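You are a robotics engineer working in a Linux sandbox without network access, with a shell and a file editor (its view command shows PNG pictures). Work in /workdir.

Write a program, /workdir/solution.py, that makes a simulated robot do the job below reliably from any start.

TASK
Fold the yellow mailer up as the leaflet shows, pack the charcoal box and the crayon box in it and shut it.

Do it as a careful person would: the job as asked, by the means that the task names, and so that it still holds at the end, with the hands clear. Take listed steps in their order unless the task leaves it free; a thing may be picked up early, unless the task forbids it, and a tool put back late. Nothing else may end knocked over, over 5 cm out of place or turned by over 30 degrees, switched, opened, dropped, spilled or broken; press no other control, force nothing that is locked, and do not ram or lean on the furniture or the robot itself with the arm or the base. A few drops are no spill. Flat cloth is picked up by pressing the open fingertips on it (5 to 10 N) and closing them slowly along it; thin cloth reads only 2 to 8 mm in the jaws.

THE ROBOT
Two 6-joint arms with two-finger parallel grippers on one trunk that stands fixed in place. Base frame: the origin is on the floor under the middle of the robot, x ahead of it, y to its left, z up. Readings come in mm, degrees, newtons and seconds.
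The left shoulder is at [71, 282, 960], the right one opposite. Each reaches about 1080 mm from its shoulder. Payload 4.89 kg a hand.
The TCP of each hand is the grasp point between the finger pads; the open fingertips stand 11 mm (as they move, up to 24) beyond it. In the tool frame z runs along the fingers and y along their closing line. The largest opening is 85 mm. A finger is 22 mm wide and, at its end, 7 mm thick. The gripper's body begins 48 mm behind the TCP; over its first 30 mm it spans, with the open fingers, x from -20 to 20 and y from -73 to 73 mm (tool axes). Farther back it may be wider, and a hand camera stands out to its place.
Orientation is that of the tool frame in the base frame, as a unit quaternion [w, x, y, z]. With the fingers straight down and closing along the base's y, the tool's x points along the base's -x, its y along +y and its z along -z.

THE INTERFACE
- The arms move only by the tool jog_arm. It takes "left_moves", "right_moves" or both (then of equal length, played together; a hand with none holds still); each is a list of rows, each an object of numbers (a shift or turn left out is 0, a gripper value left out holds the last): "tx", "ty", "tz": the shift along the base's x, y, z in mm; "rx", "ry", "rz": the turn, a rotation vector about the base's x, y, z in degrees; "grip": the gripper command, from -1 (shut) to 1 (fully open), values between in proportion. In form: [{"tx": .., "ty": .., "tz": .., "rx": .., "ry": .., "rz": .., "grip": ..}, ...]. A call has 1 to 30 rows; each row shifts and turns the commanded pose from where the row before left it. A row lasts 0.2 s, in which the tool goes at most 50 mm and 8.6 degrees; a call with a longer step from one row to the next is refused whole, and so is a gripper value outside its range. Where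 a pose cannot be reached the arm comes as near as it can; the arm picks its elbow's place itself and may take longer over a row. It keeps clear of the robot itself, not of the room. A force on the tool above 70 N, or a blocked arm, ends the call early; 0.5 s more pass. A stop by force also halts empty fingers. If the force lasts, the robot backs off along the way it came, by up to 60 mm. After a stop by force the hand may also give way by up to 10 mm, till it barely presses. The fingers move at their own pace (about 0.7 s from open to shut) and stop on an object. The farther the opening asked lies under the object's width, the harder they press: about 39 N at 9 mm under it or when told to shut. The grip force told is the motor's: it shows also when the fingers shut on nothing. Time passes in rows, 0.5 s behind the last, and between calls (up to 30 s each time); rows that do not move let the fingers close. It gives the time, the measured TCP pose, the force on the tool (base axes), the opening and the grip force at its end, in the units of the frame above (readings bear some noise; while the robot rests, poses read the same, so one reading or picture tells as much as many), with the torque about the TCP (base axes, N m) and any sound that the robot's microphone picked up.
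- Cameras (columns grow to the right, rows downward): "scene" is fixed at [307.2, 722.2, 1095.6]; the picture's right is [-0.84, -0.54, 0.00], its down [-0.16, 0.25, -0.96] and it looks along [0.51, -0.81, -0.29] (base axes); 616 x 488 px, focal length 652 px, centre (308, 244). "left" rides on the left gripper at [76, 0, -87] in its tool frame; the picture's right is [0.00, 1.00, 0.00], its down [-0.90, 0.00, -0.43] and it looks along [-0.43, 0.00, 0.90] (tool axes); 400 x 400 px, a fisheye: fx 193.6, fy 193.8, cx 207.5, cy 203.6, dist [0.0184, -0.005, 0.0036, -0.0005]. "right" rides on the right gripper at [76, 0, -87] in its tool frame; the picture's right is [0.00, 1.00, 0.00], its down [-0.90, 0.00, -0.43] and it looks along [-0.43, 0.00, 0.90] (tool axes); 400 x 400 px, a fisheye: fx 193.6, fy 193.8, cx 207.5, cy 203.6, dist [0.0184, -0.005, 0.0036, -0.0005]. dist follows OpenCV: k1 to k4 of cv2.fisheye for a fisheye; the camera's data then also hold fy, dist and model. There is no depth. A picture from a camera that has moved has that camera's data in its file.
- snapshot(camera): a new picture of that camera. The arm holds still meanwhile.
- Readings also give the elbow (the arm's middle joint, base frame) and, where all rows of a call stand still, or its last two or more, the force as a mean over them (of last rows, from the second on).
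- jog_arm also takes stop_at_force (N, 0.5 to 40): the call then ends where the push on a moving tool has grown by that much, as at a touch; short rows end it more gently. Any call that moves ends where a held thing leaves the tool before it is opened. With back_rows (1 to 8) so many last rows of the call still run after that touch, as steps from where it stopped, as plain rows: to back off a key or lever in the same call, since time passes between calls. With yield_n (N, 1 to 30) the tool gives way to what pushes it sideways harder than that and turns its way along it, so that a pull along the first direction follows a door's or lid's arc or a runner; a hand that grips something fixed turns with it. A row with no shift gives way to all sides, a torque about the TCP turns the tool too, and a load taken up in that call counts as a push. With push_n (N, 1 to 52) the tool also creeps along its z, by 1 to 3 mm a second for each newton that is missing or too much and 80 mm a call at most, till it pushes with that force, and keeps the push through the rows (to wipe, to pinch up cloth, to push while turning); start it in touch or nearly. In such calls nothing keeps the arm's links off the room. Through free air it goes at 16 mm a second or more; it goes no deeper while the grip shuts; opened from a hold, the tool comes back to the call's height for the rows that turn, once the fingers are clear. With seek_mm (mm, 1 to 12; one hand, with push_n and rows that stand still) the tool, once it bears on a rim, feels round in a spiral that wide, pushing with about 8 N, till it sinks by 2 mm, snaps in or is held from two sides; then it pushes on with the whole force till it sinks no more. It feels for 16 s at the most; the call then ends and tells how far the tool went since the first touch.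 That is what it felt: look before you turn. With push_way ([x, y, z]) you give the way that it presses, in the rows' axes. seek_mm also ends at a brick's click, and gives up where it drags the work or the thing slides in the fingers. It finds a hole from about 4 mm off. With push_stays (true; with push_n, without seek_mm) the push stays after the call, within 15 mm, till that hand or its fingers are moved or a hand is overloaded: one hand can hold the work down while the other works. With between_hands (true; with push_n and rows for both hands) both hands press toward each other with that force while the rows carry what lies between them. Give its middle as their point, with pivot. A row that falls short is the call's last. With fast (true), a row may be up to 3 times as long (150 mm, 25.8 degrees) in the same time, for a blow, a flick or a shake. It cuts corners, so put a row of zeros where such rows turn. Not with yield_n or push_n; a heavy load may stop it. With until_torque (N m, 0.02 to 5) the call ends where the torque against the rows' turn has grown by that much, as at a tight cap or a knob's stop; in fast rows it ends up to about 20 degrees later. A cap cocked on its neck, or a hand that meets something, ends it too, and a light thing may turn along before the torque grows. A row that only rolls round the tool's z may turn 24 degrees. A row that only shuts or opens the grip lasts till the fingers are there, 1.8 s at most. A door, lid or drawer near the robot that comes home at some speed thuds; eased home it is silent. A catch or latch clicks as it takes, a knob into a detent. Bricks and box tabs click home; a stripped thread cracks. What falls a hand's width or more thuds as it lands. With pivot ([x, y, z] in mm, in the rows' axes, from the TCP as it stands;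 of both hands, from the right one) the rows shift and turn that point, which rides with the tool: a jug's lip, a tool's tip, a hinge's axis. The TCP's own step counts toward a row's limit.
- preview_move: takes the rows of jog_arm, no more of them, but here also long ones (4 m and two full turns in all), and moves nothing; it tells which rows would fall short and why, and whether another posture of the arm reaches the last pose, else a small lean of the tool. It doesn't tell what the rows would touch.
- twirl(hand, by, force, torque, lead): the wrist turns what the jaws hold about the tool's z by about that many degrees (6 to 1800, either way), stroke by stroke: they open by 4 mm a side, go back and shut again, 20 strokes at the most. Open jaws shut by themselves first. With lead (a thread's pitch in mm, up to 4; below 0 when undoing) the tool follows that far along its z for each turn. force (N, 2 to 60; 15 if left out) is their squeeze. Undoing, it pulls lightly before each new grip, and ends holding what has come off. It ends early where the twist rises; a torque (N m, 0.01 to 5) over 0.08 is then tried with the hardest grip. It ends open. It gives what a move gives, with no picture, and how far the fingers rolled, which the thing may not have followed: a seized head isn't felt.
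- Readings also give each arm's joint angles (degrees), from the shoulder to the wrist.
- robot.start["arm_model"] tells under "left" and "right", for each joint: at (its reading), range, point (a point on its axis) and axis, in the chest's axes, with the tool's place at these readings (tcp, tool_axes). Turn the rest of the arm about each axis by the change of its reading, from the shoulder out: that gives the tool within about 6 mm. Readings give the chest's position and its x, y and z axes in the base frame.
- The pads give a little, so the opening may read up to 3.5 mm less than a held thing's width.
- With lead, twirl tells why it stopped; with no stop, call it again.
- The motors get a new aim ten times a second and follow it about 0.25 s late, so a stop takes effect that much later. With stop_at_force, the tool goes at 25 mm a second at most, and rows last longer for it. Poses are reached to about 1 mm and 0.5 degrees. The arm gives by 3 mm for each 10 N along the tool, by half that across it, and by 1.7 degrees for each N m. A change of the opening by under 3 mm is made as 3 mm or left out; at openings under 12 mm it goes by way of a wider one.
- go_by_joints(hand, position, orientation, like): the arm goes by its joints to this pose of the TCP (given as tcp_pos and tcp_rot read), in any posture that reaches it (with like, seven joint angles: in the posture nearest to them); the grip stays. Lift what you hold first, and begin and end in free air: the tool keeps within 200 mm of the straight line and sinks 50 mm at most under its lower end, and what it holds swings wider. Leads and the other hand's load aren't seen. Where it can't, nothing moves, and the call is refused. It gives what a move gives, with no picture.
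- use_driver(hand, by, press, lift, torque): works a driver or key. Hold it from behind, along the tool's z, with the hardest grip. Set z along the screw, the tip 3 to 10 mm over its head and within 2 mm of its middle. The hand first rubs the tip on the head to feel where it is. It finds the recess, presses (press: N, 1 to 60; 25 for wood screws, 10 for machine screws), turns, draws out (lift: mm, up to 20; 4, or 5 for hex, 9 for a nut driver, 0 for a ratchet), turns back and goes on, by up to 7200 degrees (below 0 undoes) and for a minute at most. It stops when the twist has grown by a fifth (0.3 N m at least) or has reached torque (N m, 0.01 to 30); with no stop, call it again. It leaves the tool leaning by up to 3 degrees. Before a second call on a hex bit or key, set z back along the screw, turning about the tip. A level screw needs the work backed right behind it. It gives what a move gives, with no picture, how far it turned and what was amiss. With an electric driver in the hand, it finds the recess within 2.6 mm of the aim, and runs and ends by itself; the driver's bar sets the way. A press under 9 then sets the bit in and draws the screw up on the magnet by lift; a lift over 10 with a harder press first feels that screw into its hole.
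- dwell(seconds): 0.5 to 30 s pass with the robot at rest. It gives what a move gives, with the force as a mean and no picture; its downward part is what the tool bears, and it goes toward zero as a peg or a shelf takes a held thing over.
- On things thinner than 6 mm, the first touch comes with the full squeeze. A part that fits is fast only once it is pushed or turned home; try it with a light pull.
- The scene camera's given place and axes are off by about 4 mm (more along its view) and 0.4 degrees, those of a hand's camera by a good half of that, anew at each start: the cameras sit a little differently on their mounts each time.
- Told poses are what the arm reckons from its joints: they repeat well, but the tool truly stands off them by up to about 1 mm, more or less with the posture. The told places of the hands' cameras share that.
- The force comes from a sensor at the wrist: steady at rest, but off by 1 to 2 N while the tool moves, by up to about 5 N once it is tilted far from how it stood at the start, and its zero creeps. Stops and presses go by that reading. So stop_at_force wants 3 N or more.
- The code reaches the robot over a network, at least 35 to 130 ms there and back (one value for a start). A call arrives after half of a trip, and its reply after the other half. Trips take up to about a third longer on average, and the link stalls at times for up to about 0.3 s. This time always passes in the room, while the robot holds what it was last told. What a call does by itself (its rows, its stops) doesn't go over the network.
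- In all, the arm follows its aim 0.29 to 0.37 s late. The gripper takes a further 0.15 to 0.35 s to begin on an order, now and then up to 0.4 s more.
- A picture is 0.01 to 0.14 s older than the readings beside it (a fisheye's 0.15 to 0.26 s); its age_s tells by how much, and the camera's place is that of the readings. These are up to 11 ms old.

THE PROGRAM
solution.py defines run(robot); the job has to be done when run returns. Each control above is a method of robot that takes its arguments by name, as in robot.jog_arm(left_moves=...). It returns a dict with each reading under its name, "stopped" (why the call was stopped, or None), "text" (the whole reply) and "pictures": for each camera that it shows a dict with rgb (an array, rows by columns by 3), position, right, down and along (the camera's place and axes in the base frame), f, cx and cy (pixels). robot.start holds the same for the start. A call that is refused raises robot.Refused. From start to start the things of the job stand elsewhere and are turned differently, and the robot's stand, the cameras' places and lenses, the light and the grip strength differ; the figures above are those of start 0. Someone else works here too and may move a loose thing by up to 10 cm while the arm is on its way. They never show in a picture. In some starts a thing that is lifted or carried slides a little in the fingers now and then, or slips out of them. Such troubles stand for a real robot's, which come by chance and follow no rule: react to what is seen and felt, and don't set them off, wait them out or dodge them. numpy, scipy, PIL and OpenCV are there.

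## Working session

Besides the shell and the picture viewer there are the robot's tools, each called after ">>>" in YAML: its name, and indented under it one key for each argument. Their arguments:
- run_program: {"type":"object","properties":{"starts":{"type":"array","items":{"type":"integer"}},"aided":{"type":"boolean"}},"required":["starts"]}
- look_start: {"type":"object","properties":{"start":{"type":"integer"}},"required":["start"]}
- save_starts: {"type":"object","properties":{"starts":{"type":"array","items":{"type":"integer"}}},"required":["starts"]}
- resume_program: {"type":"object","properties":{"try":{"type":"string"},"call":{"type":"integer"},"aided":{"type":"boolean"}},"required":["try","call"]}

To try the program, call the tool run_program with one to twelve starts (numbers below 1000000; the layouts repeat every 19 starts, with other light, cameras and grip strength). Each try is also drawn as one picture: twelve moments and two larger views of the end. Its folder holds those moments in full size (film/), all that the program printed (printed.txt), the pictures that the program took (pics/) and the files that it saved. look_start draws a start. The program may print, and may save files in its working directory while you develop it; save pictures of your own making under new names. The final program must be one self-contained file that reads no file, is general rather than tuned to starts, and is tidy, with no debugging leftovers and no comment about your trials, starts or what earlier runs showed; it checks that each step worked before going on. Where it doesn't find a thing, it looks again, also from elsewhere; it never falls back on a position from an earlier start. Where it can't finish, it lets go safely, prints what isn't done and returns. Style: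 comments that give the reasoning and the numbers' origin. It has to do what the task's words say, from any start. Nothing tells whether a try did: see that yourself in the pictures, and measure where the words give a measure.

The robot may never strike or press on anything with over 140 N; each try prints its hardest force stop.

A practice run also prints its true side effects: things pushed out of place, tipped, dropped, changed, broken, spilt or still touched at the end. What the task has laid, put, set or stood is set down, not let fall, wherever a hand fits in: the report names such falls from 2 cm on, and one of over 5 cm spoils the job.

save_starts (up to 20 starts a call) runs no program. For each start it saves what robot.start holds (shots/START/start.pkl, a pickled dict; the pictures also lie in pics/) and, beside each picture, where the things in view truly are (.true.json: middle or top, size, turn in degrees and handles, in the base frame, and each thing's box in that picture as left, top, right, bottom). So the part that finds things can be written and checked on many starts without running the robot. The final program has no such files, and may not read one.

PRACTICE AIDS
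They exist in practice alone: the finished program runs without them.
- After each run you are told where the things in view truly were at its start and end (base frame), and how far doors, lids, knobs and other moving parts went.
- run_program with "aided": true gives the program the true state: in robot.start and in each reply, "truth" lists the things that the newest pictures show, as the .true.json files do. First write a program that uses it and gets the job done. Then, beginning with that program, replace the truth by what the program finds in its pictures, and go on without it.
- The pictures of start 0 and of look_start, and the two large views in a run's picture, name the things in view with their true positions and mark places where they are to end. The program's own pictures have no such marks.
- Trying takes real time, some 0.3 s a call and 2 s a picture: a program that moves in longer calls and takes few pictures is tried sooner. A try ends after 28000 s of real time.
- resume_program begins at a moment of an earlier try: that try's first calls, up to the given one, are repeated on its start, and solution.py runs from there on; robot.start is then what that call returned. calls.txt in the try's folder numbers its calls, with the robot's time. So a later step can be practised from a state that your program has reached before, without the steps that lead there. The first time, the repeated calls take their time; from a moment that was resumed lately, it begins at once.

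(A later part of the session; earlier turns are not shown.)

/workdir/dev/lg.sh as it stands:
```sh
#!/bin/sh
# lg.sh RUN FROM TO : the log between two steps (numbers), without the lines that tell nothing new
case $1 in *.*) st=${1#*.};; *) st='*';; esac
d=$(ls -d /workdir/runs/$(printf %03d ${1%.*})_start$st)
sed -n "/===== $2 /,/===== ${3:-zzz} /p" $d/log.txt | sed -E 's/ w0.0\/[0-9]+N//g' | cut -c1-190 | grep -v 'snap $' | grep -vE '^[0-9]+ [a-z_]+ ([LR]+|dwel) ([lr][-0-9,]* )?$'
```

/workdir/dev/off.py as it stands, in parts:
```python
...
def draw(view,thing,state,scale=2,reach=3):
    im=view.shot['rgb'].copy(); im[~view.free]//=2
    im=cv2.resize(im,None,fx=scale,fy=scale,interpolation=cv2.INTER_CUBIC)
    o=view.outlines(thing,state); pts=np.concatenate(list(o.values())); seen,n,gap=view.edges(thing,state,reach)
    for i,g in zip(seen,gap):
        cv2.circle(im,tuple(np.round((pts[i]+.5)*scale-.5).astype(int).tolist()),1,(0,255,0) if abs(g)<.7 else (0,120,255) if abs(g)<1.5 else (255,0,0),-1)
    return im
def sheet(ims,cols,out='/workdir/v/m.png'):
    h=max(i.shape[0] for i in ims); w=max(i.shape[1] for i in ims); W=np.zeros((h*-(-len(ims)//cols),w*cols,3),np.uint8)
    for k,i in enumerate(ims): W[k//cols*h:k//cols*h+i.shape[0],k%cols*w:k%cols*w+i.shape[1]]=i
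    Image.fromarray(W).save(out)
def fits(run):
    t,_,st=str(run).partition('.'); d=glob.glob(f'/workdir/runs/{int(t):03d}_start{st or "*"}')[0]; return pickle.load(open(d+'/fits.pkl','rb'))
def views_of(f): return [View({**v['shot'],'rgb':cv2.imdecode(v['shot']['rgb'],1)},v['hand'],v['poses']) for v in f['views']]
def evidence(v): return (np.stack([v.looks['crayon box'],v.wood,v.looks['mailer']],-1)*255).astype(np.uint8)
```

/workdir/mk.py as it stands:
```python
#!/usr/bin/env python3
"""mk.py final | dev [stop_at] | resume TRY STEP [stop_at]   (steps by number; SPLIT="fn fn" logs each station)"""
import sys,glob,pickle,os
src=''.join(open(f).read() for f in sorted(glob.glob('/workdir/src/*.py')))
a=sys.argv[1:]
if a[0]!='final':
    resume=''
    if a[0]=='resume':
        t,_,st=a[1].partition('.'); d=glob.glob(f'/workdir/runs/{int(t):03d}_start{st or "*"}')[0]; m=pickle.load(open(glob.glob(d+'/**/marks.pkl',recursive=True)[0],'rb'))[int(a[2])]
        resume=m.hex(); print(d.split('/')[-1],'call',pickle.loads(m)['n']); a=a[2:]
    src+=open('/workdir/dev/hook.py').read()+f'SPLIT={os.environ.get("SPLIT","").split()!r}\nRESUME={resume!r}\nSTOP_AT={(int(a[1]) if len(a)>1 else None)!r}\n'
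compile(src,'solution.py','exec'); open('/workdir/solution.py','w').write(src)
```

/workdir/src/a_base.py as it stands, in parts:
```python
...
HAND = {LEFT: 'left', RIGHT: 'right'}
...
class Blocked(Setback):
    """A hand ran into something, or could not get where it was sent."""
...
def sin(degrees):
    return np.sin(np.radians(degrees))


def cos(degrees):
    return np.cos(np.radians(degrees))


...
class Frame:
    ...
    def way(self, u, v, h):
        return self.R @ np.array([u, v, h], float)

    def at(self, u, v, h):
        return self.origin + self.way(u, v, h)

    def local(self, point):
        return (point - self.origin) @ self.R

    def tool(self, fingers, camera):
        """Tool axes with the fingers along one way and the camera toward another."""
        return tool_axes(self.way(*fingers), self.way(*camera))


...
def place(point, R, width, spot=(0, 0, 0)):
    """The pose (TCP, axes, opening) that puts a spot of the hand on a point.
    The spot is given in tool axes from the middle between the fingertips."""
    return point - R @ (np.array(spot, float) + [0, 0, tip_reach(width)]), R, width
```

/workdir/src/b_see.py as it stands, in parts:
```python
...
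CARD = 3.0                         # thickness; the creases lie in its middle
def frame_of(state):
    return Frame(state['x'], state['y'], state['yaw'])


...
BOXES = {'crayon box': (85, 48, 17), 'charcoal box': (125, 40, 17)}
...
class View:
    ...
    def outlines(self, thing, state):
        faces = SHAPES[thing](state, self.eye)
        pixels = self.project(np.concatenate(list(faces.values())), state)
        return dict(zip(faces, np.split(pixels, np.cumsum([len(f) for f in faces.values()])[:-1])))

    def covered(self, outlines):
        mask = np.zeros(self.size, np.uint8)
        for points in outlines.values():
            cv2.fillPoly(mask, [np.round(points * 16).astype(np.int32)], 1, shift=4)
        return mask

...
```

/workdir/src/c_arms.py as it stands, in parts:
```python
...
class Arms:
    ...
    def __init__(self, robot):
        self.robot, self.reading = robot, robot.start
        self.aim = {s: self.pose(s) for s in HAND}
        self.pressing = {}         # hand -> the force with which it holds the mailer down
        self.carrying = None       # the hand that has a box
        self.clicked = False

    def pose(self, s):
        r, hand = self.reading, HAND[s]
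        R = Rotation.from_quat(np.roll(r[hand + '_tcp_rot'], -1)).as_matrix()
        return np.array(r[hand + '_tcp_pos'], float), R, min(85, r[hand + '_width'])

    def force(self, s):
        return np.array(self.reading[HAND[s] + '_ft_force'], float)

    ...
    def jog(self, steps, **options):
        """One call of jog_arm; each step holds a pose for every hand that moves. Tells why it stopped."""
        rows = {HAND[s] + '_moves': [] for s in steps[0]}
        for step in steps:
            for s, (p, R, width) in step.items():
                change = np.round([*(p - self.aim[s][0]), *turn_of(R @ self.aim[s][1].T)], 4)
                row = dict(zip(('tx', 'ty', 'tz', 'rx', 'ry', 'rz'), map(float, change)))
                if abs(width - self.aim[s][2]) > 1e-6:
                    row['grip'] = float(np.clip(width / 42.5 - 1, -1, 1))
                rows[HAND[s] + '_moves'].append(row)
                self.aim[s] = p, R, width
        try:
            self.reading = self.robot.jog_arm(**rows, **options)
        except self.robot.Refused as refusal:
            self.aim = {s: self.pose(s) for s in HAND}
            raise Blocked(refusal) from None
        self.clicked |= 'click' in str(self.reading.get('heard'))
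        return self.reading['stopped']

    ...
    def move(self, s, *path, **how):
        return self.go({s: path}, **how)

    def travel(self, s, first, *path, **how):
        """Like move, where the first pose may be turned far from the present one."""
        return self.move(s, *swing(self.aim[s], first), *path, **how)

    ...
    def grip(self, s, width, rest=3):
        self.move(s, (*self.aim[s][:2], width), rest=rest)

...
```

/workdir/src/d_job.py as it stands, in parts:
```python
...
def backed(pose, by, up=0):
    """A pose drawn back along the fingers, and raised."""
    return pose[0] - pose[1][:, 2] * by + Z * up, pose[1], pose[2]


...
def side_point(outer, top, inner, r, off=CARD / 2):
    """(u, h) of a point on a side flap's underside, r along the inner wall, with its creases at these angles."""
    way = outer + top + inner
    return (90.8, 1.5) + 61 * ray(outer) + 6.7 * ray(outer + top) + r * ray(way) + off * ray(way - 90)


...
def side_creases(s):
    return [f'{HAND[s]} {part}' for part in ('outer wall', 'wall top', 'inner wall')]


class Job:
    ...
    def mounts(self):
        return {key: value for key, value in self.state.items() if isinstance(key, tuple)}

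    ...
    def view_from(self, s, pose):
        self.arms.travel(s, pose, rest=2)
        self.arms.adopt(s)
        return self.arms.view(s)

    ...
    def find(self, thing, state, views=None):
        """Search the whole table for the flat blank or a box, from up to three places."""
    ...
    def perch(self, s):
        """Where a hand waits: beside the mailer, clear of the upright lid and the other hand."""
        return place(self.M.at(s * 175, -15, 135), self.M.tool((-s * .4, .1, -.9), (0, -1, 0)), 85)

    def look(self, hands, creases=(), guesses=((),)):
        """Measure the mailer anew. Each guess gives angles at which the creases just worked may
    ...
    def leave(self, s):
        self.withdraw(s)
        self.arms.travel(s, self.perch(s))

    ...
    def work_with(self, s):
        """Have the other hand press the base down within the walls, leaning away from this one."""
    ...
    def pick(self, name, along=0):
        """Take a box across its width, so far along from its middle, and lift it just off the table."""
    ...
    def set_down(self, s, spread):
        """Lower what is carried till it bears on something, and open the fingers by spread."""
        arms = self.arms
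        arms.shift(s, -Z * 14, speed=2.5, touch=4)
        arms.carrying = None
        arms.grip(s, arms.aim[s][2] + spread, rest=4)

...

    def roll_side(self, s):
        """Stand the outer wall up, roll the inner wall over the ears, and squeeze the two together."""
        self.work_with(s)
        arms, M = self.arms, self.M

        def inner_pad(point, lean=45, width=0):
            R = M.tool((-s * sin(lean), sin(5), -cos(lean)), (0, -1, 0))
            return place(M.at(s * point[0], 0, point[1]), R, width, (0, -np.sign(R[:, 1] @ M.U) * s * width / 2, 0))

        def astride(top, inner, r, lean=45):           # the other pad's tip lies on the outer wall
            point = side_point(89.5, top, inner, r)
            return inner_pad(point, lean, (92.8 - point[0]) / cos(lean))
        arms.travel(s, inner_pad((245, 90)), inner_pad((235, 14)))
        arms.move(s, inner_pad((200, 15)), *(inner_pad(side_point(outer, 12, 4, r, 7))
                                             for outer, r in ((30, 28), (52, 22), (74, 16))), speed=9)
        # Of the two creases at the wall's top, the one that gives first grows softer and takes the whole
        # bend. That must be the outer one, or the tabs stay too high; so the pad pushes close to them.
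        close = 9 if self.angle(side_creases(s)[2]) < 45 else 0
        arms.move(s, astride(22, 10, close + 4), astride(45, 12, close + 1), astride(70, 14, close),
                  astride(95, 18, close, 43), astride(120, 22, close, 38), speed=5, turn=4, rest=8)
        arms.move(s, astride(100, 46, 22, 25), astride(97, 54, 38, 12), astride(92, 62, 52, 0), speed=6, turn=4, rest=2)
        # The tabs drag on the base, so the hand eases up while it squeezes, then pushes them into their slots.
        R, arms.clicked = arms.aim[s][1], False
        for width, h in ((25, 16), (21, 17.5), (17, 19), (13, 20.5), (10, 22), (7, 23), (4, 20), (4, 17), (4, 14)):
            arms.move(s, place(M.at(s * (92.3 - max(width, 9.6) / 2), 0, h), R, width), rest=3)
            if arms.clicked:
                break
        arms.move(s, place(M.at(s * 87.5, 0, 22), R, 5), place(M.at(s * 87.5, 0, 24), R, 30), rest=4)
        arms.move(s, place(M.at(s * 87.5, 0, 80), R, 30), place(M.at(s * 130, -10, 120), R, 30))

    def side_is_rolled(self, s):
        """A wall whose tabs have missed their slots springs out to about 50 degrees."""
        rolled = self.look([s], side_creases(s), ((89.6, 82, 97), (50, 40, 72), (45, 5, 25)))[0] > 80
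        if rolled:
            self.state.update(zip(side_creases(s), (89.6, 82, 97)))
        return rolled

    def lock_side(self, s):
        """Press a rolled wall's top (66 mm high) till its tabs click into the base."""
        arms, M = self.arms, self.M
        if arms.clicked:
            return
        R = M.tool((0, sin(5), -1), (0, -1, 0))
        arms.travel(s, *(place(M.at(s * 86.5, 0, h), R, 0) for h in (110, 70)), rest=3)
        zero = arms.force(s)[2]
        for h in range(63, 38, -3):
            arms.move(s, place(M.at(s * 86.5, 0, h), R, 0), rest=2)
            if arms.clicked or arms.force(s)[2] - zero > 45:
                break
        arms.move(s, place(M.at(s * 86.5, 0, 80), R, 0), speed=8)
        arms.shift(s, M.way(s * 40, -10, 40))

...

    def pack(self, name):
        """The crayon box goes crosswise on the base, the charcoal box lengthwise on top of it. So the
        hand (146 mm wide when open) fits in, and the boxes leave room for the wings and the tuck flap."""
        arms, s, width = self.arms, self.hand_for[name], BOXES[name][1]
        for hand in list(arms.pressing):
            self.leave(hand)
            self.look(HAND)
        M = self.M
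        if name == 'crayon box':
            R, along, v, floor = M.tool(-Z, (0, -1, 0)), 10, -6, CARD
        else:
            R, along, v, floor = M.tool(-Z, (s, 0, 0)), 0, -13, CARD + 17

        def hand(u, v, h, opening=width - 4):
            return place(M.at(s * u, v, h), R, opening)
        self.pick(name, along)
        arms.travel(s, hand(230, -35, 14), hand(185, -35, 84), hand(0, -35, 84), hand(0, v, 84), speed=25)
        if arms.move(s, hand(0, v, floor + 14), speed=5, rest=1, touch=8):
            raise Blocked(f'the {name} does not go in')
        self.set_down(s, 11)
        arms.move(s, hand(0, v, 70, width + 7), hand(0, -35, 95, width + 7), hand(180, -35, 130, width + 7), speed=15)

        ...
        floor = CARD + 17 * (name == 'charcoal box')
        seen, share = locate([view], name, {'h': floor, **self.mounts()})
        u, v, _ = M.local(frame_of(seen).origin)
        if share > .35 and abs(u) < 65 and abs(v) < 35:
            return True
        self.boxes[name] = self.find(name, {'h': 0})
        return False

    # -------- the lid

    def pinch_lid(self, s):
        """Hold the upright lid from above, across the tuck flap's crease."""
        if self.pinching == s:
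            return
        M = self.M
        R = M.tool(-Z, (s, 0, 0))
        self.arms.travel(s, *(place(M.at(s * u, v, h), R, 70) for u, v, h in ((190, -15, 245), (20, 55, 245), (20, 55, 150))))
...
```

```bash
cd /workdir && python3 - <<'E'
import re
p='src/d_job.py'; s=open(p).read()
a=s.index('    def roll_side(self, s):'); b=s.index('    def side_is_rolled')
s=s[:a]+'''    def roll_side(self, s):
        """Stand the outer wall up, roll the inner wall over the ears, squeeze the two together and lock them."""
        self.work_with(s)
        arms, M = self.arms, self.M
        outer, top, inner = map(self.angle, side_creases(s))

        def inner_pad(point, lean=45, width=0):
            R = M.tool((-s * sin(lean), sin(5), -cos(lean)), (0, -1, 0))
            return place(M.at(s * point[0], 0, point[1]), R, width, (0, -np.sign(R[:, 1] @ M.U) * s * width / 2, 0))

        def astride(top, inner, r, lean=45):           # the other pad's tip lies on the outer wall
            point = side_point(89.5, top, inner, r)
            return inner_pad(point, lean, (92.8 - point[0]) / cos(lean))

        def clamp(width, h, v=20, tilt=40):
            return place(M.at(s * (92.3 - max(width, 9.6) / 2), v, h), M.tool((0, sin(tilt), -cos(tilt)), (0, -1, 0)), width)
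        if top + inner < 65:
            arms.travel(s, inner_pad((245, 90)), inner_pad((235, 14)))
            arms.move(s, inner_pad((200, 15)), *(inner_pad(side_point(outer, 12, 4, r, 7))
                                                 for outer, r in ((30, 28), (52, 22), (74, 16))), speed=9)
            # Of the two creases at the wall's top, the one that gives first grows softer and takes the whole
            # bend. That should be the outer one, so the pad pushes close to them.
            for station in ((22, 10, 13), (45, 12, 10), (70, 14, 9), (95, 18, 9, 43)):
                arms.move(s, astride(*station), speed=5, turn=4)
            arms.move(s, astride(120, 22, 9, 38), speed=5, turn=4, rest=8)
        else:                      # curled by an earlier try, the flap fits between the open jaws
            behind = partial(scoop_pose, M.at(s * 90.8, 0, 0), s * M.U, -M.V, 44)
            arms.travel(s, backed(behind(outer - 15), 60, 60), backed(behind(outer - 15), 30))
            arms.move(s, *map(behind, np.linspace(outer - 15, 89, 6)), speed=8)
            arms.move(s, astride(60, 60, 22, 35), speed=6, turn=4, rest=4)
        arms.move(s, astride(100, 46, 22, 25), astride(97, 54, 38, 12), astride(92, 62, 52, 0), speed=6, turn=4, rest=2)
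        # The tabs drag on the base, so the hand eases up while it squeezes. It lies tilted along the
        # wall, so that its palm (72 mm from the tips) can then press the wall's top and drive the tabs home.
        arms.move(s, clamp(27, 24), speed=6, turn=4, rest=1)
        arms.clicks = 0
        for width, h in ((23, 25), (19, 26.5), (15, 28), (11, 29), (8, 29), *((8, h) for h in range(25, 0, -3))):
            arms.move(s, clamp(width, h), rest=3)
            if arms.clicks >= 2 or arms.force(s)[2] > 45:
                break
        arms.move(s, clamp(8, 27), speed=8)
        arms.move(s, clamp(30, 29), rest=4)
        p, R, _ = clamp(30, 85, 0)
        arms.move(s, (p, R, 30), (p + M.way(s * 45, -10, 30), R, 30))

'''+s[b:]
s=s.replace("        if arms.clicked:\n            return\n","        if arms.clicks >= 2:\n            return\n").replace("if arms.clicked or arms.force","if arms.clicks >= 2 or arms.force")
open(p,'w').write(s)
p='src/c_arms.py'; s=open(p).read()
s=s.replace("self.clicked = False","self.clicks = 0").replace("self.clicked |= 'click' in str(self.reading.get('heard'))","self.clicks += str(self.reading.get('heard')).count('click')")
open(p,'w').write(s)
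E
grep -n "clicked" src/*.py; ./mk.py resume 34.14 8 13
```

```text
034_start14 call 167
```

>>> resume_program:
  try: "034_start14"
  call: 167
  aided: true

```text
start 14: the program ran to its end; ended at 577 s after 82 calls; force stops 0; side effects: kit box is still touched; picture: runs/035_start14/film.png
truly, at the start (base frame, mm): yellow mailer middle [696.0, 173.0, 741.0], turned -81.0 degrees; charcoal box middle [873.0, 408.0, 748.0], turned 21.0 degrees; yellow mailer inside top [700.0, 174.0, 743.0], turned -81.0 degrees; crayon box middle [829.0, -46.0, 748.0], turned 84.0 degrees; yellow mailer right front ear middle [632.0, 50.0, 741.0], turned to -0.0 degrees (shut 90.0, open 0.0); yellow mailer right inner wall middle [726.0, -13.0, 741.0], turned to 0.0 degrees (shut 90.0, open 0.0); yellow mailer right wall top middle [720.0, 20.0, 741.0], turned to 0.0 degrees (shut 90.0, open 0.0); yellow mailer right outer wall middle [715.0, 53.0, 741.0], turned to -0.0 degrees (shut 90.0, open 0.0); yellow mailer front wall middle [613.0, 160.0, 741.0], turned to 0.0 degrees (shut 90.0, open 0.0)
truly, at the end (base frame, mm): yellow mailer middle [654.0, 5.0, 741.0], turned -89.0 degrees; charcoal box middle [688.0, 482.0, 748.0], turned 0.0 degrees; yellow mailer inside top [658.0, 5.0, 743.0], turned -89.0 degrees; crayon box middle [694.0, -381.0, 748.0], turned 0.0 degrees; yellow mailer front wall middle [600.0, 4.0, 772.0], turned to 89.4 degrees (shut 90.0, open 0.0); yellow mailer left inner wall middle [652.0, 89.0, 774.0], turned to 98.0 degrees (shut 90.0, open 0.0); yellow mailer back wall middle [708.0, 6.0, 772.0], turned to 89.4 degrees (shut 90.0, open 0.0); yellow mailer left outer wall middle [652.0, 96.0, 772.0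], turned to 89.6 degrees (shut 90.0, open 0.0); yellow mailer left wall top middle [652.0, 92.0, 803.0], turned to 81.2 degrees (shut 90.0, open 0.0); yellow mailer lid middle [709.0, 6.0, 855.0], turned to -0.1 degrees (shut 90.0, open 0.0); yellow mailer right lid wing middle [710.0, -96.0, 855.0], turned to 3.6 degrees (shut 90.0, open 0.0); yellow mailer right inner wall middle [656.0, -79.0, 774.0], turned to 98.1 degrees (shut 90.0, open 0.0); yellow mailer right front ear middle [625.0, -84.0, 771.0], turned to 89.5 degrees (shut 90.0, open 0.0); yellow mailer right outer wall middle [656.0, -86.0, 772.0], turned to 89.6 degrees (shut 90.0, open 0.0); yellow mailer right wall top middle [656.0, -83.0, 803.0], turned to 81.2 degrees (shut 90.0, open 0.0); yellow mailer left lid wing middle [707.0, 108.0, 855.0], turned to 0.1 degrees (shut 90.0, open 0.0)
truly, parts that move: yellow mailer right front ear turns from 90 (shut) to 0 (open) degrees: -0 at the start, -8.1 to 150.4 on the way, 89.5 at the end; yellow mailer right inner wall turns from 90 (shut) to 0 (open) degrees: 0 at the start, 0 to 99.5 on the way, 98.1 at the end; yellow mailer right wall top turns from 90 (shut) to 0 (open) degrees: 0 at the start, 0 to 99.1 on the way, 81.2 at the end; yellow mailer right outer wall turns from 90 (shut) to 0 (open) degrees: -0 at the start, -0 to 90.4 on the way, 89.6 at the end; yellow mailer front wall turns from 90 (shut) to 0 (open) degrees: 0 at the start, 0 to 138.8 on the way, 89.4 at the end; yellow mailer left outer wall turns from 90 (shut) to 0 (open) degrees: -0 at the start, -0 to 92.1 on the way, 89.6 at the end; yellow mailer left back ear turns from 90 (shut) to 0 (open) degrees: 0 at the start, -0.8 to 154.2 on the way, 89.5 at the end; yellow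 mailer back wall turns from 90 (shut) to 0 (open) degrees: -0 at the start, -0 to 140.5 on the way, 89.4 at the end
calls 249 real 283s step 13 again {}
```

```bash
cd /workdir && dev/lg.sh 35 8
```

```text
===== 8 roll in the left wall 167
168 roll_side L r1,-4,26 @=652,5,-88 B=81 F=82 Lbe=89 Lfe=89 Li=17 Lo=28 Lt=1 Lw=0 Rbe=88 Rfe=87 Ro=0 Rt=0 ch=688,482,748,0 cr=694,-381,748,0 lid=0
169 roll_side L r1,-4,25 Li=22 Lo=71 Lt=5
170 roll_side L l-3,-3,0 r1,-4,25 Lbe=100 Lfe=102 Li=26 Lo=92 Lt=9
171 roll_side L w19.6/4N l-1,-3,6 r1,-3,25 Lbe=103 Lfe=104 Li=38 Lt=14
172 roll_side L w24.4/3N l0,-3,5 r1,-3,25 Lbe=95 Lfe=96 Li=42 Lo=91 Lt=38
173 roll_side L w24.9/4N l-1,-4,8 r1,-3,25 Lbe=89 Lfe=89 Lo=89 Lt=62
174 roll_side L w20.9/9N r1,-4,25 Li=65 Lo=88 Lt=78 STOP stopped in row 8 (left hand): the held thing left the tool; the commanded pose is now the 
175 roll_side L w20.5/10N r1,-4,25 Lt=79
176 roll_side L w32.3/3N l-4,0,4 r1,-3,24 B=82 Lbe=93 Lfe=93 Li=74 Lo=90 Ltab=56,8.2
177 roll_side L w27.3/3N l-5,0,4 r3,0,24 @=654,4,-89 Lbe=95 Lfe=95 Li=82 Lo=91 Lt=76 Ltab=61,5.6
178 roll_side L w22.0/3N l-4,0,0 r3,1,24 Lbe=94 Lfe=94 Li=87 Lt=77 Ltab=67,3.6
179 roll_side L w19.1/3N l-3,1,-3 r3,0,24 Li=91 Ltab=71,2.8
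180 roll_side L r5,0,24 @=654,3,-89 Lbe=89 Lfe=89 Li=103 Lo=89 Lt=69 Ltab=76,3.2
181 roll_side L w10.8/5N l1,1,-3 r5,0,24 Lbe=90 Lfe=90 Li=109 Lo=90 Ltab=83,2.4 STOP stopped in row 3 (left hand): the held thing left the tool; the commanded pose is now the 
182 roll_side L r5,-1,24 Ltab=82,2.4
183 roll_side L w9.7/17N r4,0,24 @=654,4,-89 Li=111 Ltab=85,2.4
184 roll_side L w9.7/17N l2,0,6 r4,1,24 
185 roll_side L w9.7/17N l1,-1,12 r4,1,23 
186 roll_side L w9.7/17N l-1,-2,17 r4,1,23 
187 roll_side L w9.7/17N l-1,-3,22 r3,3,25 Li=109 Lt=71 Ltab=85,2.2
188 roll_side L w9.7/17N l0,-3,24 r3,3,25 Li=107 Lt=73 Ltab=85,1.9
189 roll_side L w9.9/16N l-3,-1,25 r3,3,25 Li=105 Lt=76 Ltab=85,1.6
190 roll_side L w9.9/17N l-2,1,24 r3,2,25 B=83 F=83 Li=102 Lt=78 Ltab=85,1.4
191 roll_side L w9.7/17N l-2,0,26 r3,3,25 Li=101 Lt=79 Ltab=85,1.3
192 roll_side L w9.9/18N l-2,0,30 r3,3,24 B=87 F=87 Li=98 Lt=83 Ltab=85,0.9 HEARD click, click
193 roll_side L w9.9/17N l4,0,-8 r2,-2,28 @=654,4,-89,t2 Ro=2
194 roll_side L r4,-2,24 @=653,4,-89 B=88 F=88 Lt=82 Ltab=83,1.0 Ro=1
195 roll_side L r4,-3,24 Lt=81 Ltab=83,1.1
196 view_from L r4,-3,24 Rw=4
   FIT mailer 0.74 653.9,3.0,271.0 err 0.9,-1.0,0.0 Lfe=82(-7) Lo=99(+9) Lt=82(+1) Li=97(-1)
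===== 9 lock the left wall 199
   FIT mailer 0.79 654.0,2.9,270.8 err 1.0,-1.1,-0.2 Lfe=82(-8) Lo=99(+10) Lt=82(+1) Li=97(-1)
===== 10 raise the right side 203
205 withdraw R tuck=0
206 leave R Ri=0
   FIT mailer 0.95 653.2,4.5,270.8 err 0.2,0.5,-0.2 Lfe=82(-8)
214 lift_edge R l-2,-7,24 r0,0,5 
215 lift_edge R l-2,-7,24 r4,0,0 
216 lift_edge R l-2,-7,24 r7,1,1 Ri=8 Ro=0 Rt=8
217 lift_edge R l-1,-7,24 r4,1,3 Ri=37 Rt=17
218 lift_edge R l-1,-7,24 Ri=14 Rt=4
220 raise_side R l-2,-6,24 Ri=25 Ro=59 Rt=11
221 raise_side R l-2,-6,24 Ri=16 Rt=5
   FIT mailer 0.91 653.9,4.9,270.6 err 0.9,0.9,-0.4 Lfe=82(-8) Rbe=93(+5) Ro=26(-33) Rt=4(-1) Ri=16(+1)
===== 11 roll in the right wall 225
227 roll_side R l-1,-6,24 Ri=21 Ro=70 Rt=9
228 roll_side R l-1,-6,24 r3,1,0 Rfe=90 Ri=23 Ro=90 Rt=12
229 roll_side R w20.0/2N l-1,-5,23 r0,1,6 Rbe=90 Ri=35 Rt=20
230 roll_side R w24.4/4N l-1,-5,24 r-1,0,7 Ri=37 Rt=41
231 roll_side R w24.4/4N l-1,-5,24 r1,2,7 Ri=35 Rt=66
232 roll_side R w18.5/3N l-2,-6,24 r3,1,8 Rbe=89 Rfe=89 Ri=30 Ro=89 Rt=98
233 roll_side R w32.8/3N l-1,-5,24 r4,-1,4 Ri=54 Rtab=55,6.7
234 roll_side R l-1,-5,24 @=654,4,-89 Rbe=90 Rfe=90 Ri=58 Ro=90 Rt=99 Rtab=60,3.7
235 roll_side R w24.4/4N l-1,-4,24 r-1,-3,0 Ri=66 Rt=95 Rtab=64,3.0
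236 roll_side R w20.0/4N l-1,-5,24 Rbe=89 Rfe=89 Ri=82 Ro=89 Rt=84 Rtab=69,2.9
237 roll_side R l-3,-5,24 @=654,5,-89 B=87 F=87 Rbe=90 Rfe=90 Ri=99 Ro=90 Rt=80 Rtab=83,1.2 STOP stopped in row 4 (right hand): the held thing left the tool; the commanded pose is now the
238 roll_side R l-3,-5,24 r4,-1,-2 B=89 F=89 HEARD click, click
239 roll_side R w9.7/5N l-3,-5,24 Ri=100 Rt=81 Rtab=85,1.1
240 roll_side R l-3,-5,24 Ri=98 Rtab=83,1.1
241 roll_side R l-4,-5,24 Rtab=84,1.1
242 view_from R l-3,-5,24 Rtab=83,1.1
   FIT mailer 0.90 654.4,5.6,270.8 err 0.4,0.6,-0.2 Lfe=82(-8) Rfe=83(-7) Ro=89(-0) Rt=82(+1) Ri=97(-1)
===== 12 lock the right wall 245
   FIT mailer 0.89 654.4,5.2,270.7 err 0.4,0.2,-0.3 Lfe=82(-8) Rfe=82(-8) Ro=90(-0) Rt=82(+1) Ri=97(-1)
===== 13 pack the crayon box 249
```

```bash
cd /workdir && python3 - <<'E'
p='src/d_job.py'; s=open(p).read()
s=s.replace("def clamp(width, h, v=20, tilt=40):\n            return place(M.at(s * (92.3 - max(width, 9.6) / 2), v, h), M.tool((0, sin(tilt), -cos(tilt)), (0, -1, 0)), width)",
"def clamp(width, h, v=22):\n            return place(M.at(s * (92.3 - max(width, 9.6) / 2), v, h), M.tool((0, 1, -1), (0, -1, 0)), width)")
s=s.replace("for h in range(25, 0, -3))):","for h in range(25, -9, -4))):")
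s=s.replace("""        arms.move(s, clamp(8, 27), speed=8)
        arms.move(s, clamp(30, 29), rest=4)
""","""        arms.move(s, (*arms.pose(s)[:2], 8), speed=8)
        arms.grip(s, 30, rest=4)
""")
open(p,'w').write(s)
E
./mk.py resume 35 13
```

```text
035_start14 call 249
```

>>> resume_program:
  try: "035_start14"
  call: 249
  aided: true

```text
start 14: the program ran to its end; ended at 710 s after 69 calls; force stops 0; side effects: none; picture: runs/036_start14/film.png
truly, at the start (base frame, mm): yellow mailer middle [696.0, 173.0, 741.0], turned -81.0 degrees; charcoal box middle [873.0, 408.0, 748.0], turned 21.0 degrees; yellow mailer inside top [700.0, 174.0, 743.0], turned -81.0 degrees; crayon box middle [829.0, -46.0, 748.0], turned 84.0 degrees; yellow mailer right front ear middle [632.0, 50.0, 741.0], turned to -0.0 degrees (shut 90.0, open 0.0); yellow mailer right inner wall middle [726.0, -13.0, 741.0], turned to 0.0 degrees (shut 90.0, open 0.0); yellow mailer right wall top middle [720.0, 20.0, 741.0], turned to 0.0 degrees (shut 90.0, open 0.0); yellow mailer right outer wall middle [715.0, 53.0, 741.0], turned to -0.0 degrees (shut 90.0, open 0.0); yellow mailer front wall middle [613.0, 160.0, 741.0], turned to 0.0 degrees (shut 90.0, open 0.0)
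truly, at the end (base frame, mm): yellow mailer middle [654.0, 5.0, 741.0], turned -89.0 degrees; charcoal box middle [641.0, 6.0, 768.0], turned -89.0 degrees; yellow mailer inside top [658.0, 5.0, 743.0], turned -89.0 degrees; crayon box middle [659.0, 5.0, 751.0], turned 1.0 degrees; yellow mailer left lid wing middle [708.0, 108.0, 855.0], turned to 0.1 degrees (shut 90.0, open 0.0); yellow mailer right lid wing middle [710.0, -96.0, 855.0], turned to 3.6 degrees (shut 90.0, open 0.0); yellow mailer tuck flap middle [711.0, 6.0, 934.0], turned to 0.1 degrees (shut 90.0, open 0.0); yellow mailer lid middle [710.0, 6.0, 855.0], turned to -0.7 degrees (shut 90.0, open 0.0); yellow mailer left wall top middle [652.0, 92.0, 803.0], turned to 81.2 degrees (shut 90.0, open 0.0); yellow mailer right wall top middle [656.0, -83.0, 803.0], turned to 81.2 degrees (shut 90.0, open 0.0); yellow mailer left back ear middle [683.0, 93.0, 771.0], turned to 89.5 degrees (shut 90.0, open 0.0); yellow mailer right back ear middle [686.0, -82.0, 771.0], turned to 89.5 degrees (shut 90.0, open 0.0); yellow mailer left outer wall middle [652.0, 96.0, 772.0], turned to 89.6 degrees (shut 90.0, open 0.0); yellow mailer right outer wall middle [656.0, -86.0, 772.0], turned to 89.6 degrees (shut 90.0, open 0.0); yellow mailer left inner wall middle [652.0, 88.0, 774.0], turned to 98.0 degrees (shut 90.0, open 0.0); yellow mailer right inner wall middle [656.0, -79.0, 774.0], turned to 98.0 degrees (shut 90.0, open 0.0)
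truly, parts that move: yellow mailer right front ear turns from 90 (shut) to 0 (open) degrees: -0 at the start, -0 to 90 on the way, 89.5 at the end; yellow mailer right inner wall turns from 90 (shut) to 0 (open) degrees: 0 at the start, 0 to 99.5 on the way, 98 at the end; yellow mailer right wall top turns from 90 (shut) to 0 (open) degrees: 0 at the start, 0 to 99.1 on the way, 81.2 at the end; yellow mailer right outer wall turns from 90 (shut) to 0 (open) degrees: -0 at the start, -0 to 90.4 on the way, 89.6 at the end; yellow mailer front wall turns from 90 (shut) to 0 (open) degrees: 0 at the start, 0 to 89.4 on the way, 89.4 at the end; yellow mailer back wall turns from 90 (shut) to 0 (open) degrees: 81.1 at the start, 80.8 to 89.4 on the way, 89.4 at the end; yellow mailer right back ear turns from 90 (shut) to 0 (open) degrees: 88.2 at the start, 88.1 to 90.1 on the way, 89.5 at the end; yellow mailer left inner wall turns from 90 (shut) to 0 (open) degrees: 17 at the start, 17 to 110.9 on the way, 98 at the end
Stopped, as the charcoal box is not to be seen. Not done: pack the charcoal box, fold in the left wing, fold in the right wing, shut the lid
calls 318 real 145s step 14 again {}
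```

```bash
cd /workdir && dev/lg.sh 36 13; cat dev/off.py
```

```text
===== 13 pack the crayon box 249
250 withdraw L @=653,5,-89 B=89 F=89 Lbe=90 Lfe=90 Li=98 Lo=90 Lt=81 Ltab=83,1.1 Rfe=90 Ri=98 Ro=90 Rt=81 Rtab=83,1.1 Rw=4 ch=688,482,748,0 cr=694,-381,748,0 lid=0
251 withdraw L Lw=0 tuck=0
252 leave L Rbe=90
   FIT mailer 0.84 654.0,4.8,271.0 err 1.0,-0.2,0.0 Lfe=83(-6) Rfe=83(-6)
   FIT crayon 1.00 694.5,-381.5,0.5 err 0.5,-0.5,0.5
266 pick R w48.0/18N cr=694,-381,749,0
267 pick R w48.0/18N cr=694,-381,757,0
268 pack R w48.0/17N cr=658,5,828,1
269 pack R w48.0/18N cr=658,5,761,1
270 set_down R w48.0/18N cr=658,5,752,1 STOP stopped in row 6 (right hand): the force on the tool changed by as much as was asked; the 
271 set_down R cr=658,5,751,1
   FIT mailer 0.80 654.0,4.8,271.1 err 1.0,-0.2,0.1 Lfe=84(-5) Rfe=84(-5)
   FIT crayon 0.83 659.2,4.9,0.9 err 1.2,-0.1,-0.1
===== 14 pack the charcoal box 283
   FIT charco 1.00 689.1,482.4,0.2 err 1.1,0.4,0.2
289 pick L w39.2/13N ch=688,483,750,0
290 pick L w39.2/13N ch=688,483,758,0
291 pack L w39.2/13N ch=641,6,828,-89,t1
292 pack L w39.2/13N ch=640,6,779,-89,t1
293 set_down L w39.2/14N ch=641,6,769,-89 lid=-1 STOP stopped in row 6 (left hand): the force on the tool changed by as much as was asked; the c
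294 set_down L @=654,5,-89 ch=641,6,768,-89 cr=659,5,751,1
   FIT mailer 0.80 654.5,4.7,271.1 err 0.5,-0.3,0.1 Lfe=84(-6)
   FIT charco 0.39 490.4,175.6,89.9 err -150.6,169.6,-1.1
   FIT charco 0.39 487.3,-151.7,90.2 err -153.7,-157.7,-0.8
   FIT charco 0.45 894.0,-512.2,179.7 err 253.0,-518.2,88.7
   FIT charco 0.23 984.7,166.4,74.4 err 343.7,160.4,-16.6
"""offline helpers: exec the source parts, load saved views"""
import sys,json,glob,pickle,time
from PIL import Image
for f in ('a_base','b_see'): exec(open(f'/workdir/src/{f}.py').read())
np.set_printoptions(precision=1,suppress=True,linewidth=200)
def poses_of(rep):
    return {h:(np.array(rep[h+'_tcp_pos'],float),Rotation.from_quat(np.roll(rep[h+'_tcp_rot'],-1)).as_matrix(),rep[h+'_width']) for h in('left','right')}
def draw(view,thing,state,scale=2,reach=3):
    im=view.shot['rgb'].copy(); im[~view.free]//=2
    im=cv2.resize(im,None,fx=scale,fy=scale,interpolation=cv2.INTER_CUBIC)
    o=view.outlines(thing,state); pts=np.concatenate(list(o.values())); seen,n,gap=view.edges(thing,state,reach)
    for i,g in zip(seen,gap):
        cv2.circle(im,tuple(np.round((pts[i]+.5)*scale-.5).astype(int).tolist()),1,(0,255,0) if abs(g)<.7 else (0,120,255) if abs(g)<1.5 else (255,0,0),-1)
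    return im
def sheet(ims,cols,out='/workdir/v/m.png'):
    h=max(i.shape[0] for i in ims); w=max(i.shape[1] for i in ims); W=np.zeros((h*-(-len(ims)//cols),w*cols,3),np.uint8)
    for k,i in enumerate(ims): W[k//cols*h:k//cols*h+i.shape[0],k%cols*w:k%cols*w+i.shape[1]]=i
    Image.fromarray(W).save(out)
def fits(run):
    t,_,st=str(run).partition('.'); d=glob.glob(f'/workdir/runs/{int(t):03d}_start{st or "*"}')[0]; return pickle.load(open(d+'/fits.pkl','rb'))
def views_of(f): return [View({**v['shot'],'rgb':cv2.imdecode(v['shot']['rgb'],1)},v['hand'],v['poses']) for v in f['views']]
def evidence(v): return (np.stack([v.looks['crayon box'],v.wood,v.looks['mailer']],-1)*255).astype(np.uint8)
```

```bash
cd /workdir && python3 - <<'E'
exec(open('dev/off.py').read())
F=fits(36)
for i,f in enumerate(F): print(i,f['n'],f['thing'],round(f['share'],2))
ims=[]
for f in (F[3],F[6]):
    v=views_of(f)[0]; t=f['truth'][f['thing']]
    st={**f['before'],'x':t['centre'][0],'y':t['centre'][1],'yaw':t['yaw']}
    ims+= [draw(v,f['thing'],st,1.5),cv2.resize(evidence(v),None,fx=1.5,fy=1.5)]
sheet(ims,2)
E
```

```text
0 260 mailer 0.84
1 263 crayon box 1.0
2 280 mailer 0.8
3 283 crayon box 0.83
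4 286 charcoal box 1.0
5 303 mailer 0.8
6 306 charcoal box 0.39
7 310 charcoal box 0.39
8 314 charcoal box 0.45
9 318 charcoal box 0.23
```

View /workdir/v/m.png

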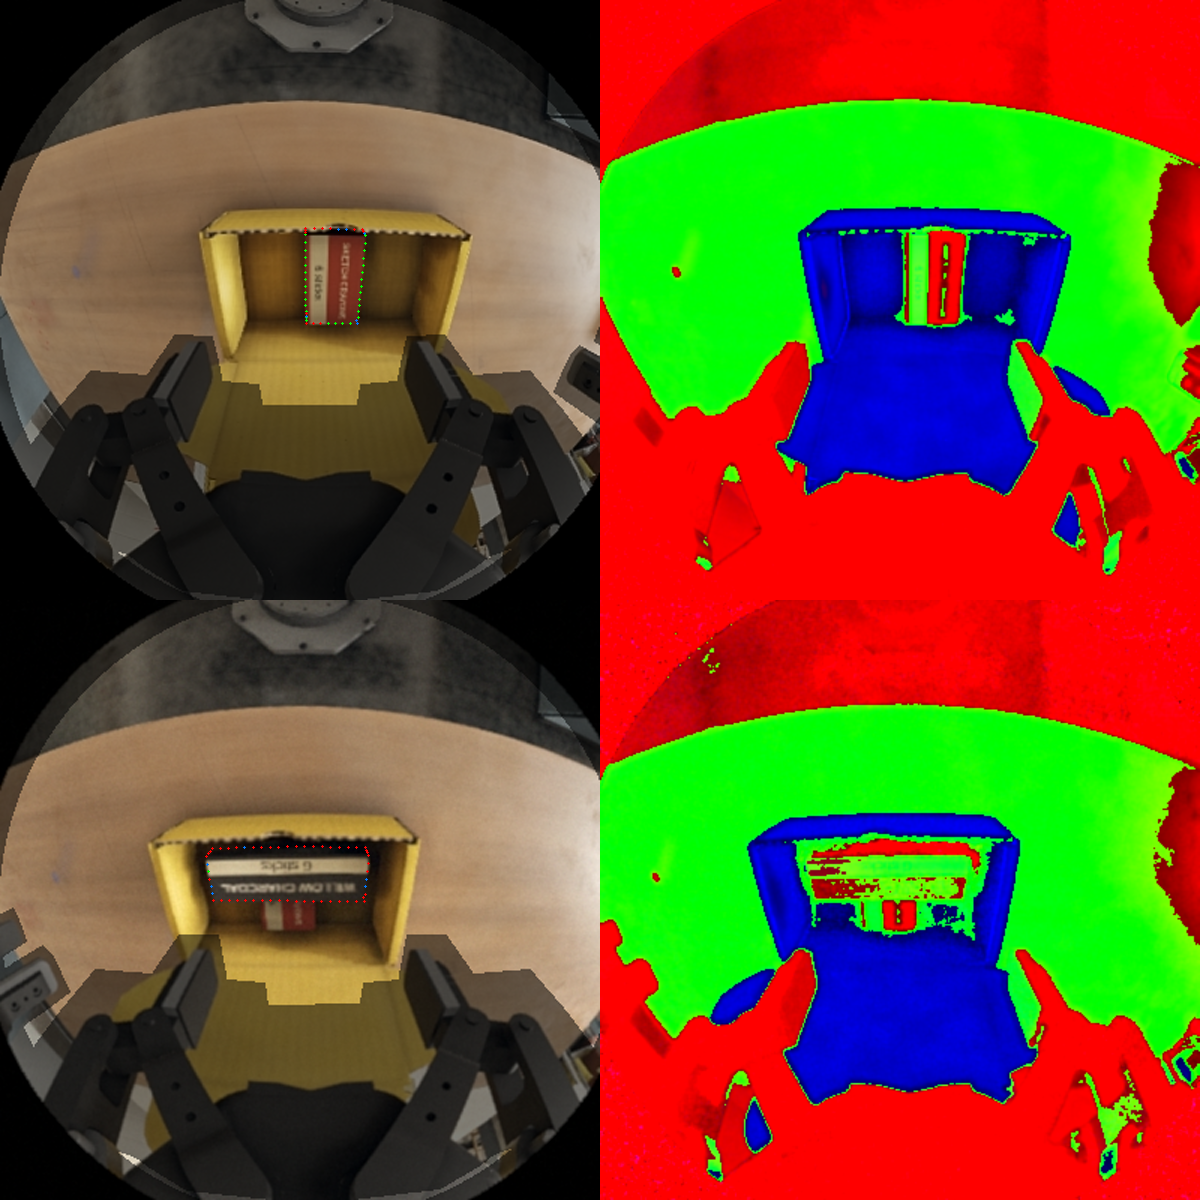

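```bash
cd /workdir && python3 - <<'E'
p='src/d_job.py'; s=open(p).read()
a=s.index('    def pack(self, name):'); b=s.index('    # -------- the lid')
s=s[:a]+'''    def berth(self, name):
        """The crayon box goes crosswise on the base, the charcoal box lengthwise on top of it. So the
        hand (146 mm wide when open) fits in, and the boxes leave room for the wings and the tuck flap."""
        v, turn, floor = (4, 90, CARD) if name == 'crayon box' else (-13, 0, CARD + 17)
        x, y, _ = self.M.at(0, v, 0)
        return {'x': x, 'y': y, 'yaw': self.M.yaw + turn, 'h': floor}

    def pack(self, name):
        arms, s, width = self.arms, self.hand_for[name], BOXES[name][1]
        for hand in list(arms.pressing):
            self.leave(hand)
            self.look(HAND)
        M, berth = self.M, self.berth(name)
        # The crayon box is held off its middle, which keeps the hand away from the upright lid.
        R, along = (M.tool(-Z, (0, -1, 0)), 10) if name == 'crayon box' else (M.tool(-Z, (s, 0, 0)), 0)
        v = M.local(frame_of(berth).origin)[1] - along

        def hand(u, v, h, opening=width - 4):
            return place(M.at(s * u, v, h), R, opening)
        self.pick(name, along)
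        arms.travel(s, hand(230, -35, 14), hand(185, -35, 84), hand(0, -35, 84), hand(0, v, 84), speed=25)
        if arms.move(s, hand(0, v, berth['h'] + 14), speed=5, rest=1, touch=8):
            raise Blocked(f'the {name} does not go in')
        self.set_down(s, 11)
        arms.move(s, hand(0, v, 70, width + 7), hand(0, -35, 95, width + 7), hand(180, -35, 130, width + 7), speed=15)

    def packed(self, name):
        """Within the walls all light is yellowish, so a box is told only by not being card."""
        self.look(HAND)
        M, s = self.M, self.hand_for[name]
        view = self.view_from(s, place(M.at(s * 20, -25, 150), M.tool((0, .1, -1), (0, -1, 0)), 85))
        self.arms.travel(s, self.perch(s))
        top = view.covered({0: view.outlines(name, {**self.berth(name), **self.mounts()})[0]}) > 0
        if view.looks['mailer'][top].mean() < .35:
            return True
        self.boxes[name] = self.find(name, {'h': 0})
        return False

'''+s[b:]
open(p,'w').write(s)
exec(open('dev/off.py').read())
F=fits(36)
for f in (F[3],F[6]):
    v=views_of(f)[0]
    for name,st in (('crayon box',dict(x=658,y=5,yaw=1,h=3)),('charcoal box',dict(x=641,y=5,yaw=-89,h=20))):
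        top=v.covered({0:v.outlines(name,{**f['before'],**st})[0]})>0
        print(f['thing'],name,v.looks['mailer'][top].mean())
E
./mk.py resume 36 14
```

```text
crayon box crayon box 0.042904444
crayon box charcoal box 0.42955714
charcoal box crayon box 0.04275142
charcoal box charcoal box 0.057365894
036_start14 call 283
```

```bash
cd /workdir && sed -i "s/\[top\].mean() < .35/[top].mean() < .25/" src/d_job.py && ./mk.py resume 36 14
```

```text
036_start14 call 283
```

>>> resume_program:
  try: "036_start14"
  call: 283
  aided: true

```text
start 14: the program ran to its end; ended at 975 s after 141 calls; force stops 0; side effects: none; picture: runs/037_start14/film.png
truly, at the start (base frame, mm): yellow mailer middle [696.0, 173.0, 741.0], turned -81.0 degrees; charcoal box middle [873.0, 408.0, 748.0], turned 21.0 degrees; yellow mailer inside top [700.0, 174.0, 743.0], turned -81.0 degrees; crayon box middle [829.0, -46.0, 748.0], turned 84.0 degrees; yellow mailer right front ear middle [632.0, 50.0, 741.0], turned to -0.0 degrees (shut 90.0, open 0.0); yellow mailer right inner wall middle [726.0, -13.0, 741.0], turned to 0.0 degrees (shut 90.0, open 0.0); yellow mailer right wall top middle [720.0, 20.0, 741.0], turned to 0.0 degrees (shut 90.0, open 0.0); yellow mailer right outer wall middle [715.0, 53.0, 741.0], turned to -0.0 degrees (shut 90.0, open 0.0); yellow mailer front wall middle [613.0, 160.0, 741.0], turned to 0.0 degrees (shut 90.0, open 0.0)
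truly, at the end (base frame, mm): yellow mailer middle [712.0, 26.0, 741.0], turned -100.0 degrees; charcoal box middle [702.0, 30.0, 768.0], turned -101.0 degrees; crayon box middle [718.0, 26.0, 751.0], turned -11.0 degrees; yellow mailer right wall top middle [697.0, -61.0, 803.0], turned to 84.0 degrees (shut 90.0, open 0.0); yellow mailer left wall top middle [728.0, 112.0, 803.0], turned to 81.0 degrees (shut 90.0, open 0.0); yellow mailer right lid wing middle [696.0, -49.0, 813.0], turned to 97.1 degrees (shut 90.0, open 0.0); yellow mailer left lid wing middle [723.0, 102.0, 813.0], turned to 97.0 degrees (shut 90.0, open 0.0); yellow mailer right outer wall middle [696.0, -64.0, 772.0], turned to 89.6 degrees (shut 90.0, open 0.0); yellow mailer left outer wall middle [728.0, 115.0, 772.0], turned to 89.6 degrees (shut 90.0, open 0.0); yellow mailer right inner wall middle [697.0, -57.0, 773.0], turned to 95.3 degrees (shut 90.0, open 0.0); yellow mailer left inner wall middle [727.0, 108.0, 774.0], turned to 98.2 degrees (shut 90.0, open 0.0); yellow mailer tuck flap middle [658.0, 35.0, 877.0], turned to -4.5 degrees (shut 90.0, open 0.0); yellow mailer lid middle [722.0, 24.0, 832.0], turned to 55.7 degrees (shut 90.0, open 0.0); yellow mailer front wall middle [659.0, 35.0, 772.0], turned to 89.4 degrees (shut 90.0, open 0.0)
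truly, parts that move: yellow mailer right front ear turns from 90 (shut) to 0 (open) degrees: -0 at the start, -0 to 89.5 on the way, 89.5 at the end; yellow mailer right inner wall turns from 90 (shut) to 0 (open) degrees: 0 at the start, 0 to 98.1 on the way, 95.3 at the end; yellow mailer right wall top turns from 90 (shut) to 0 (open) degrees: 0 at the start, 0 to 84 on the way, 84 at the end; yellow mailer right outer wall turns from 90 (shut) to 0 (open) degrees: -0 at the start, -0 to 90.4 on the way, 89.6 at the end; yellow mailer front wall turns from 90 (shut) to 0 (open) degrees: 0 at the start, 0 to 89.5 on the way, 89.4 at the end; yellow mailer left inner wall turns from 90 (shut) to 0 (open) degrees: 98 at the start, 98 to 98.2 on the way, 98.2 at the end; yellow mailer back wall turns from 90 (shut) to 0 (open) degrees: 89.4 at the start, 86.1 to 91.3 on the way, 90.6 at the end; yellow mailer left outer wall turns from 90 (shut) to 0 (open) degrees: 89.6 at the start, 89.6 to 89.6 on the way, 89.6 at the end
While trying to shut the lid: stopped in row 22 (left hand): the arm was blocked (forearm on something outside); the commanded pose is now the measured one
While trying to shut the lid: the lid is not between the pads
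While trying to shut the lid: the lid is not between the pads
Stopped, as could not shut the lid. Not done: shut the lid
calls 424 real 518s step 17 again {17: 4}
```

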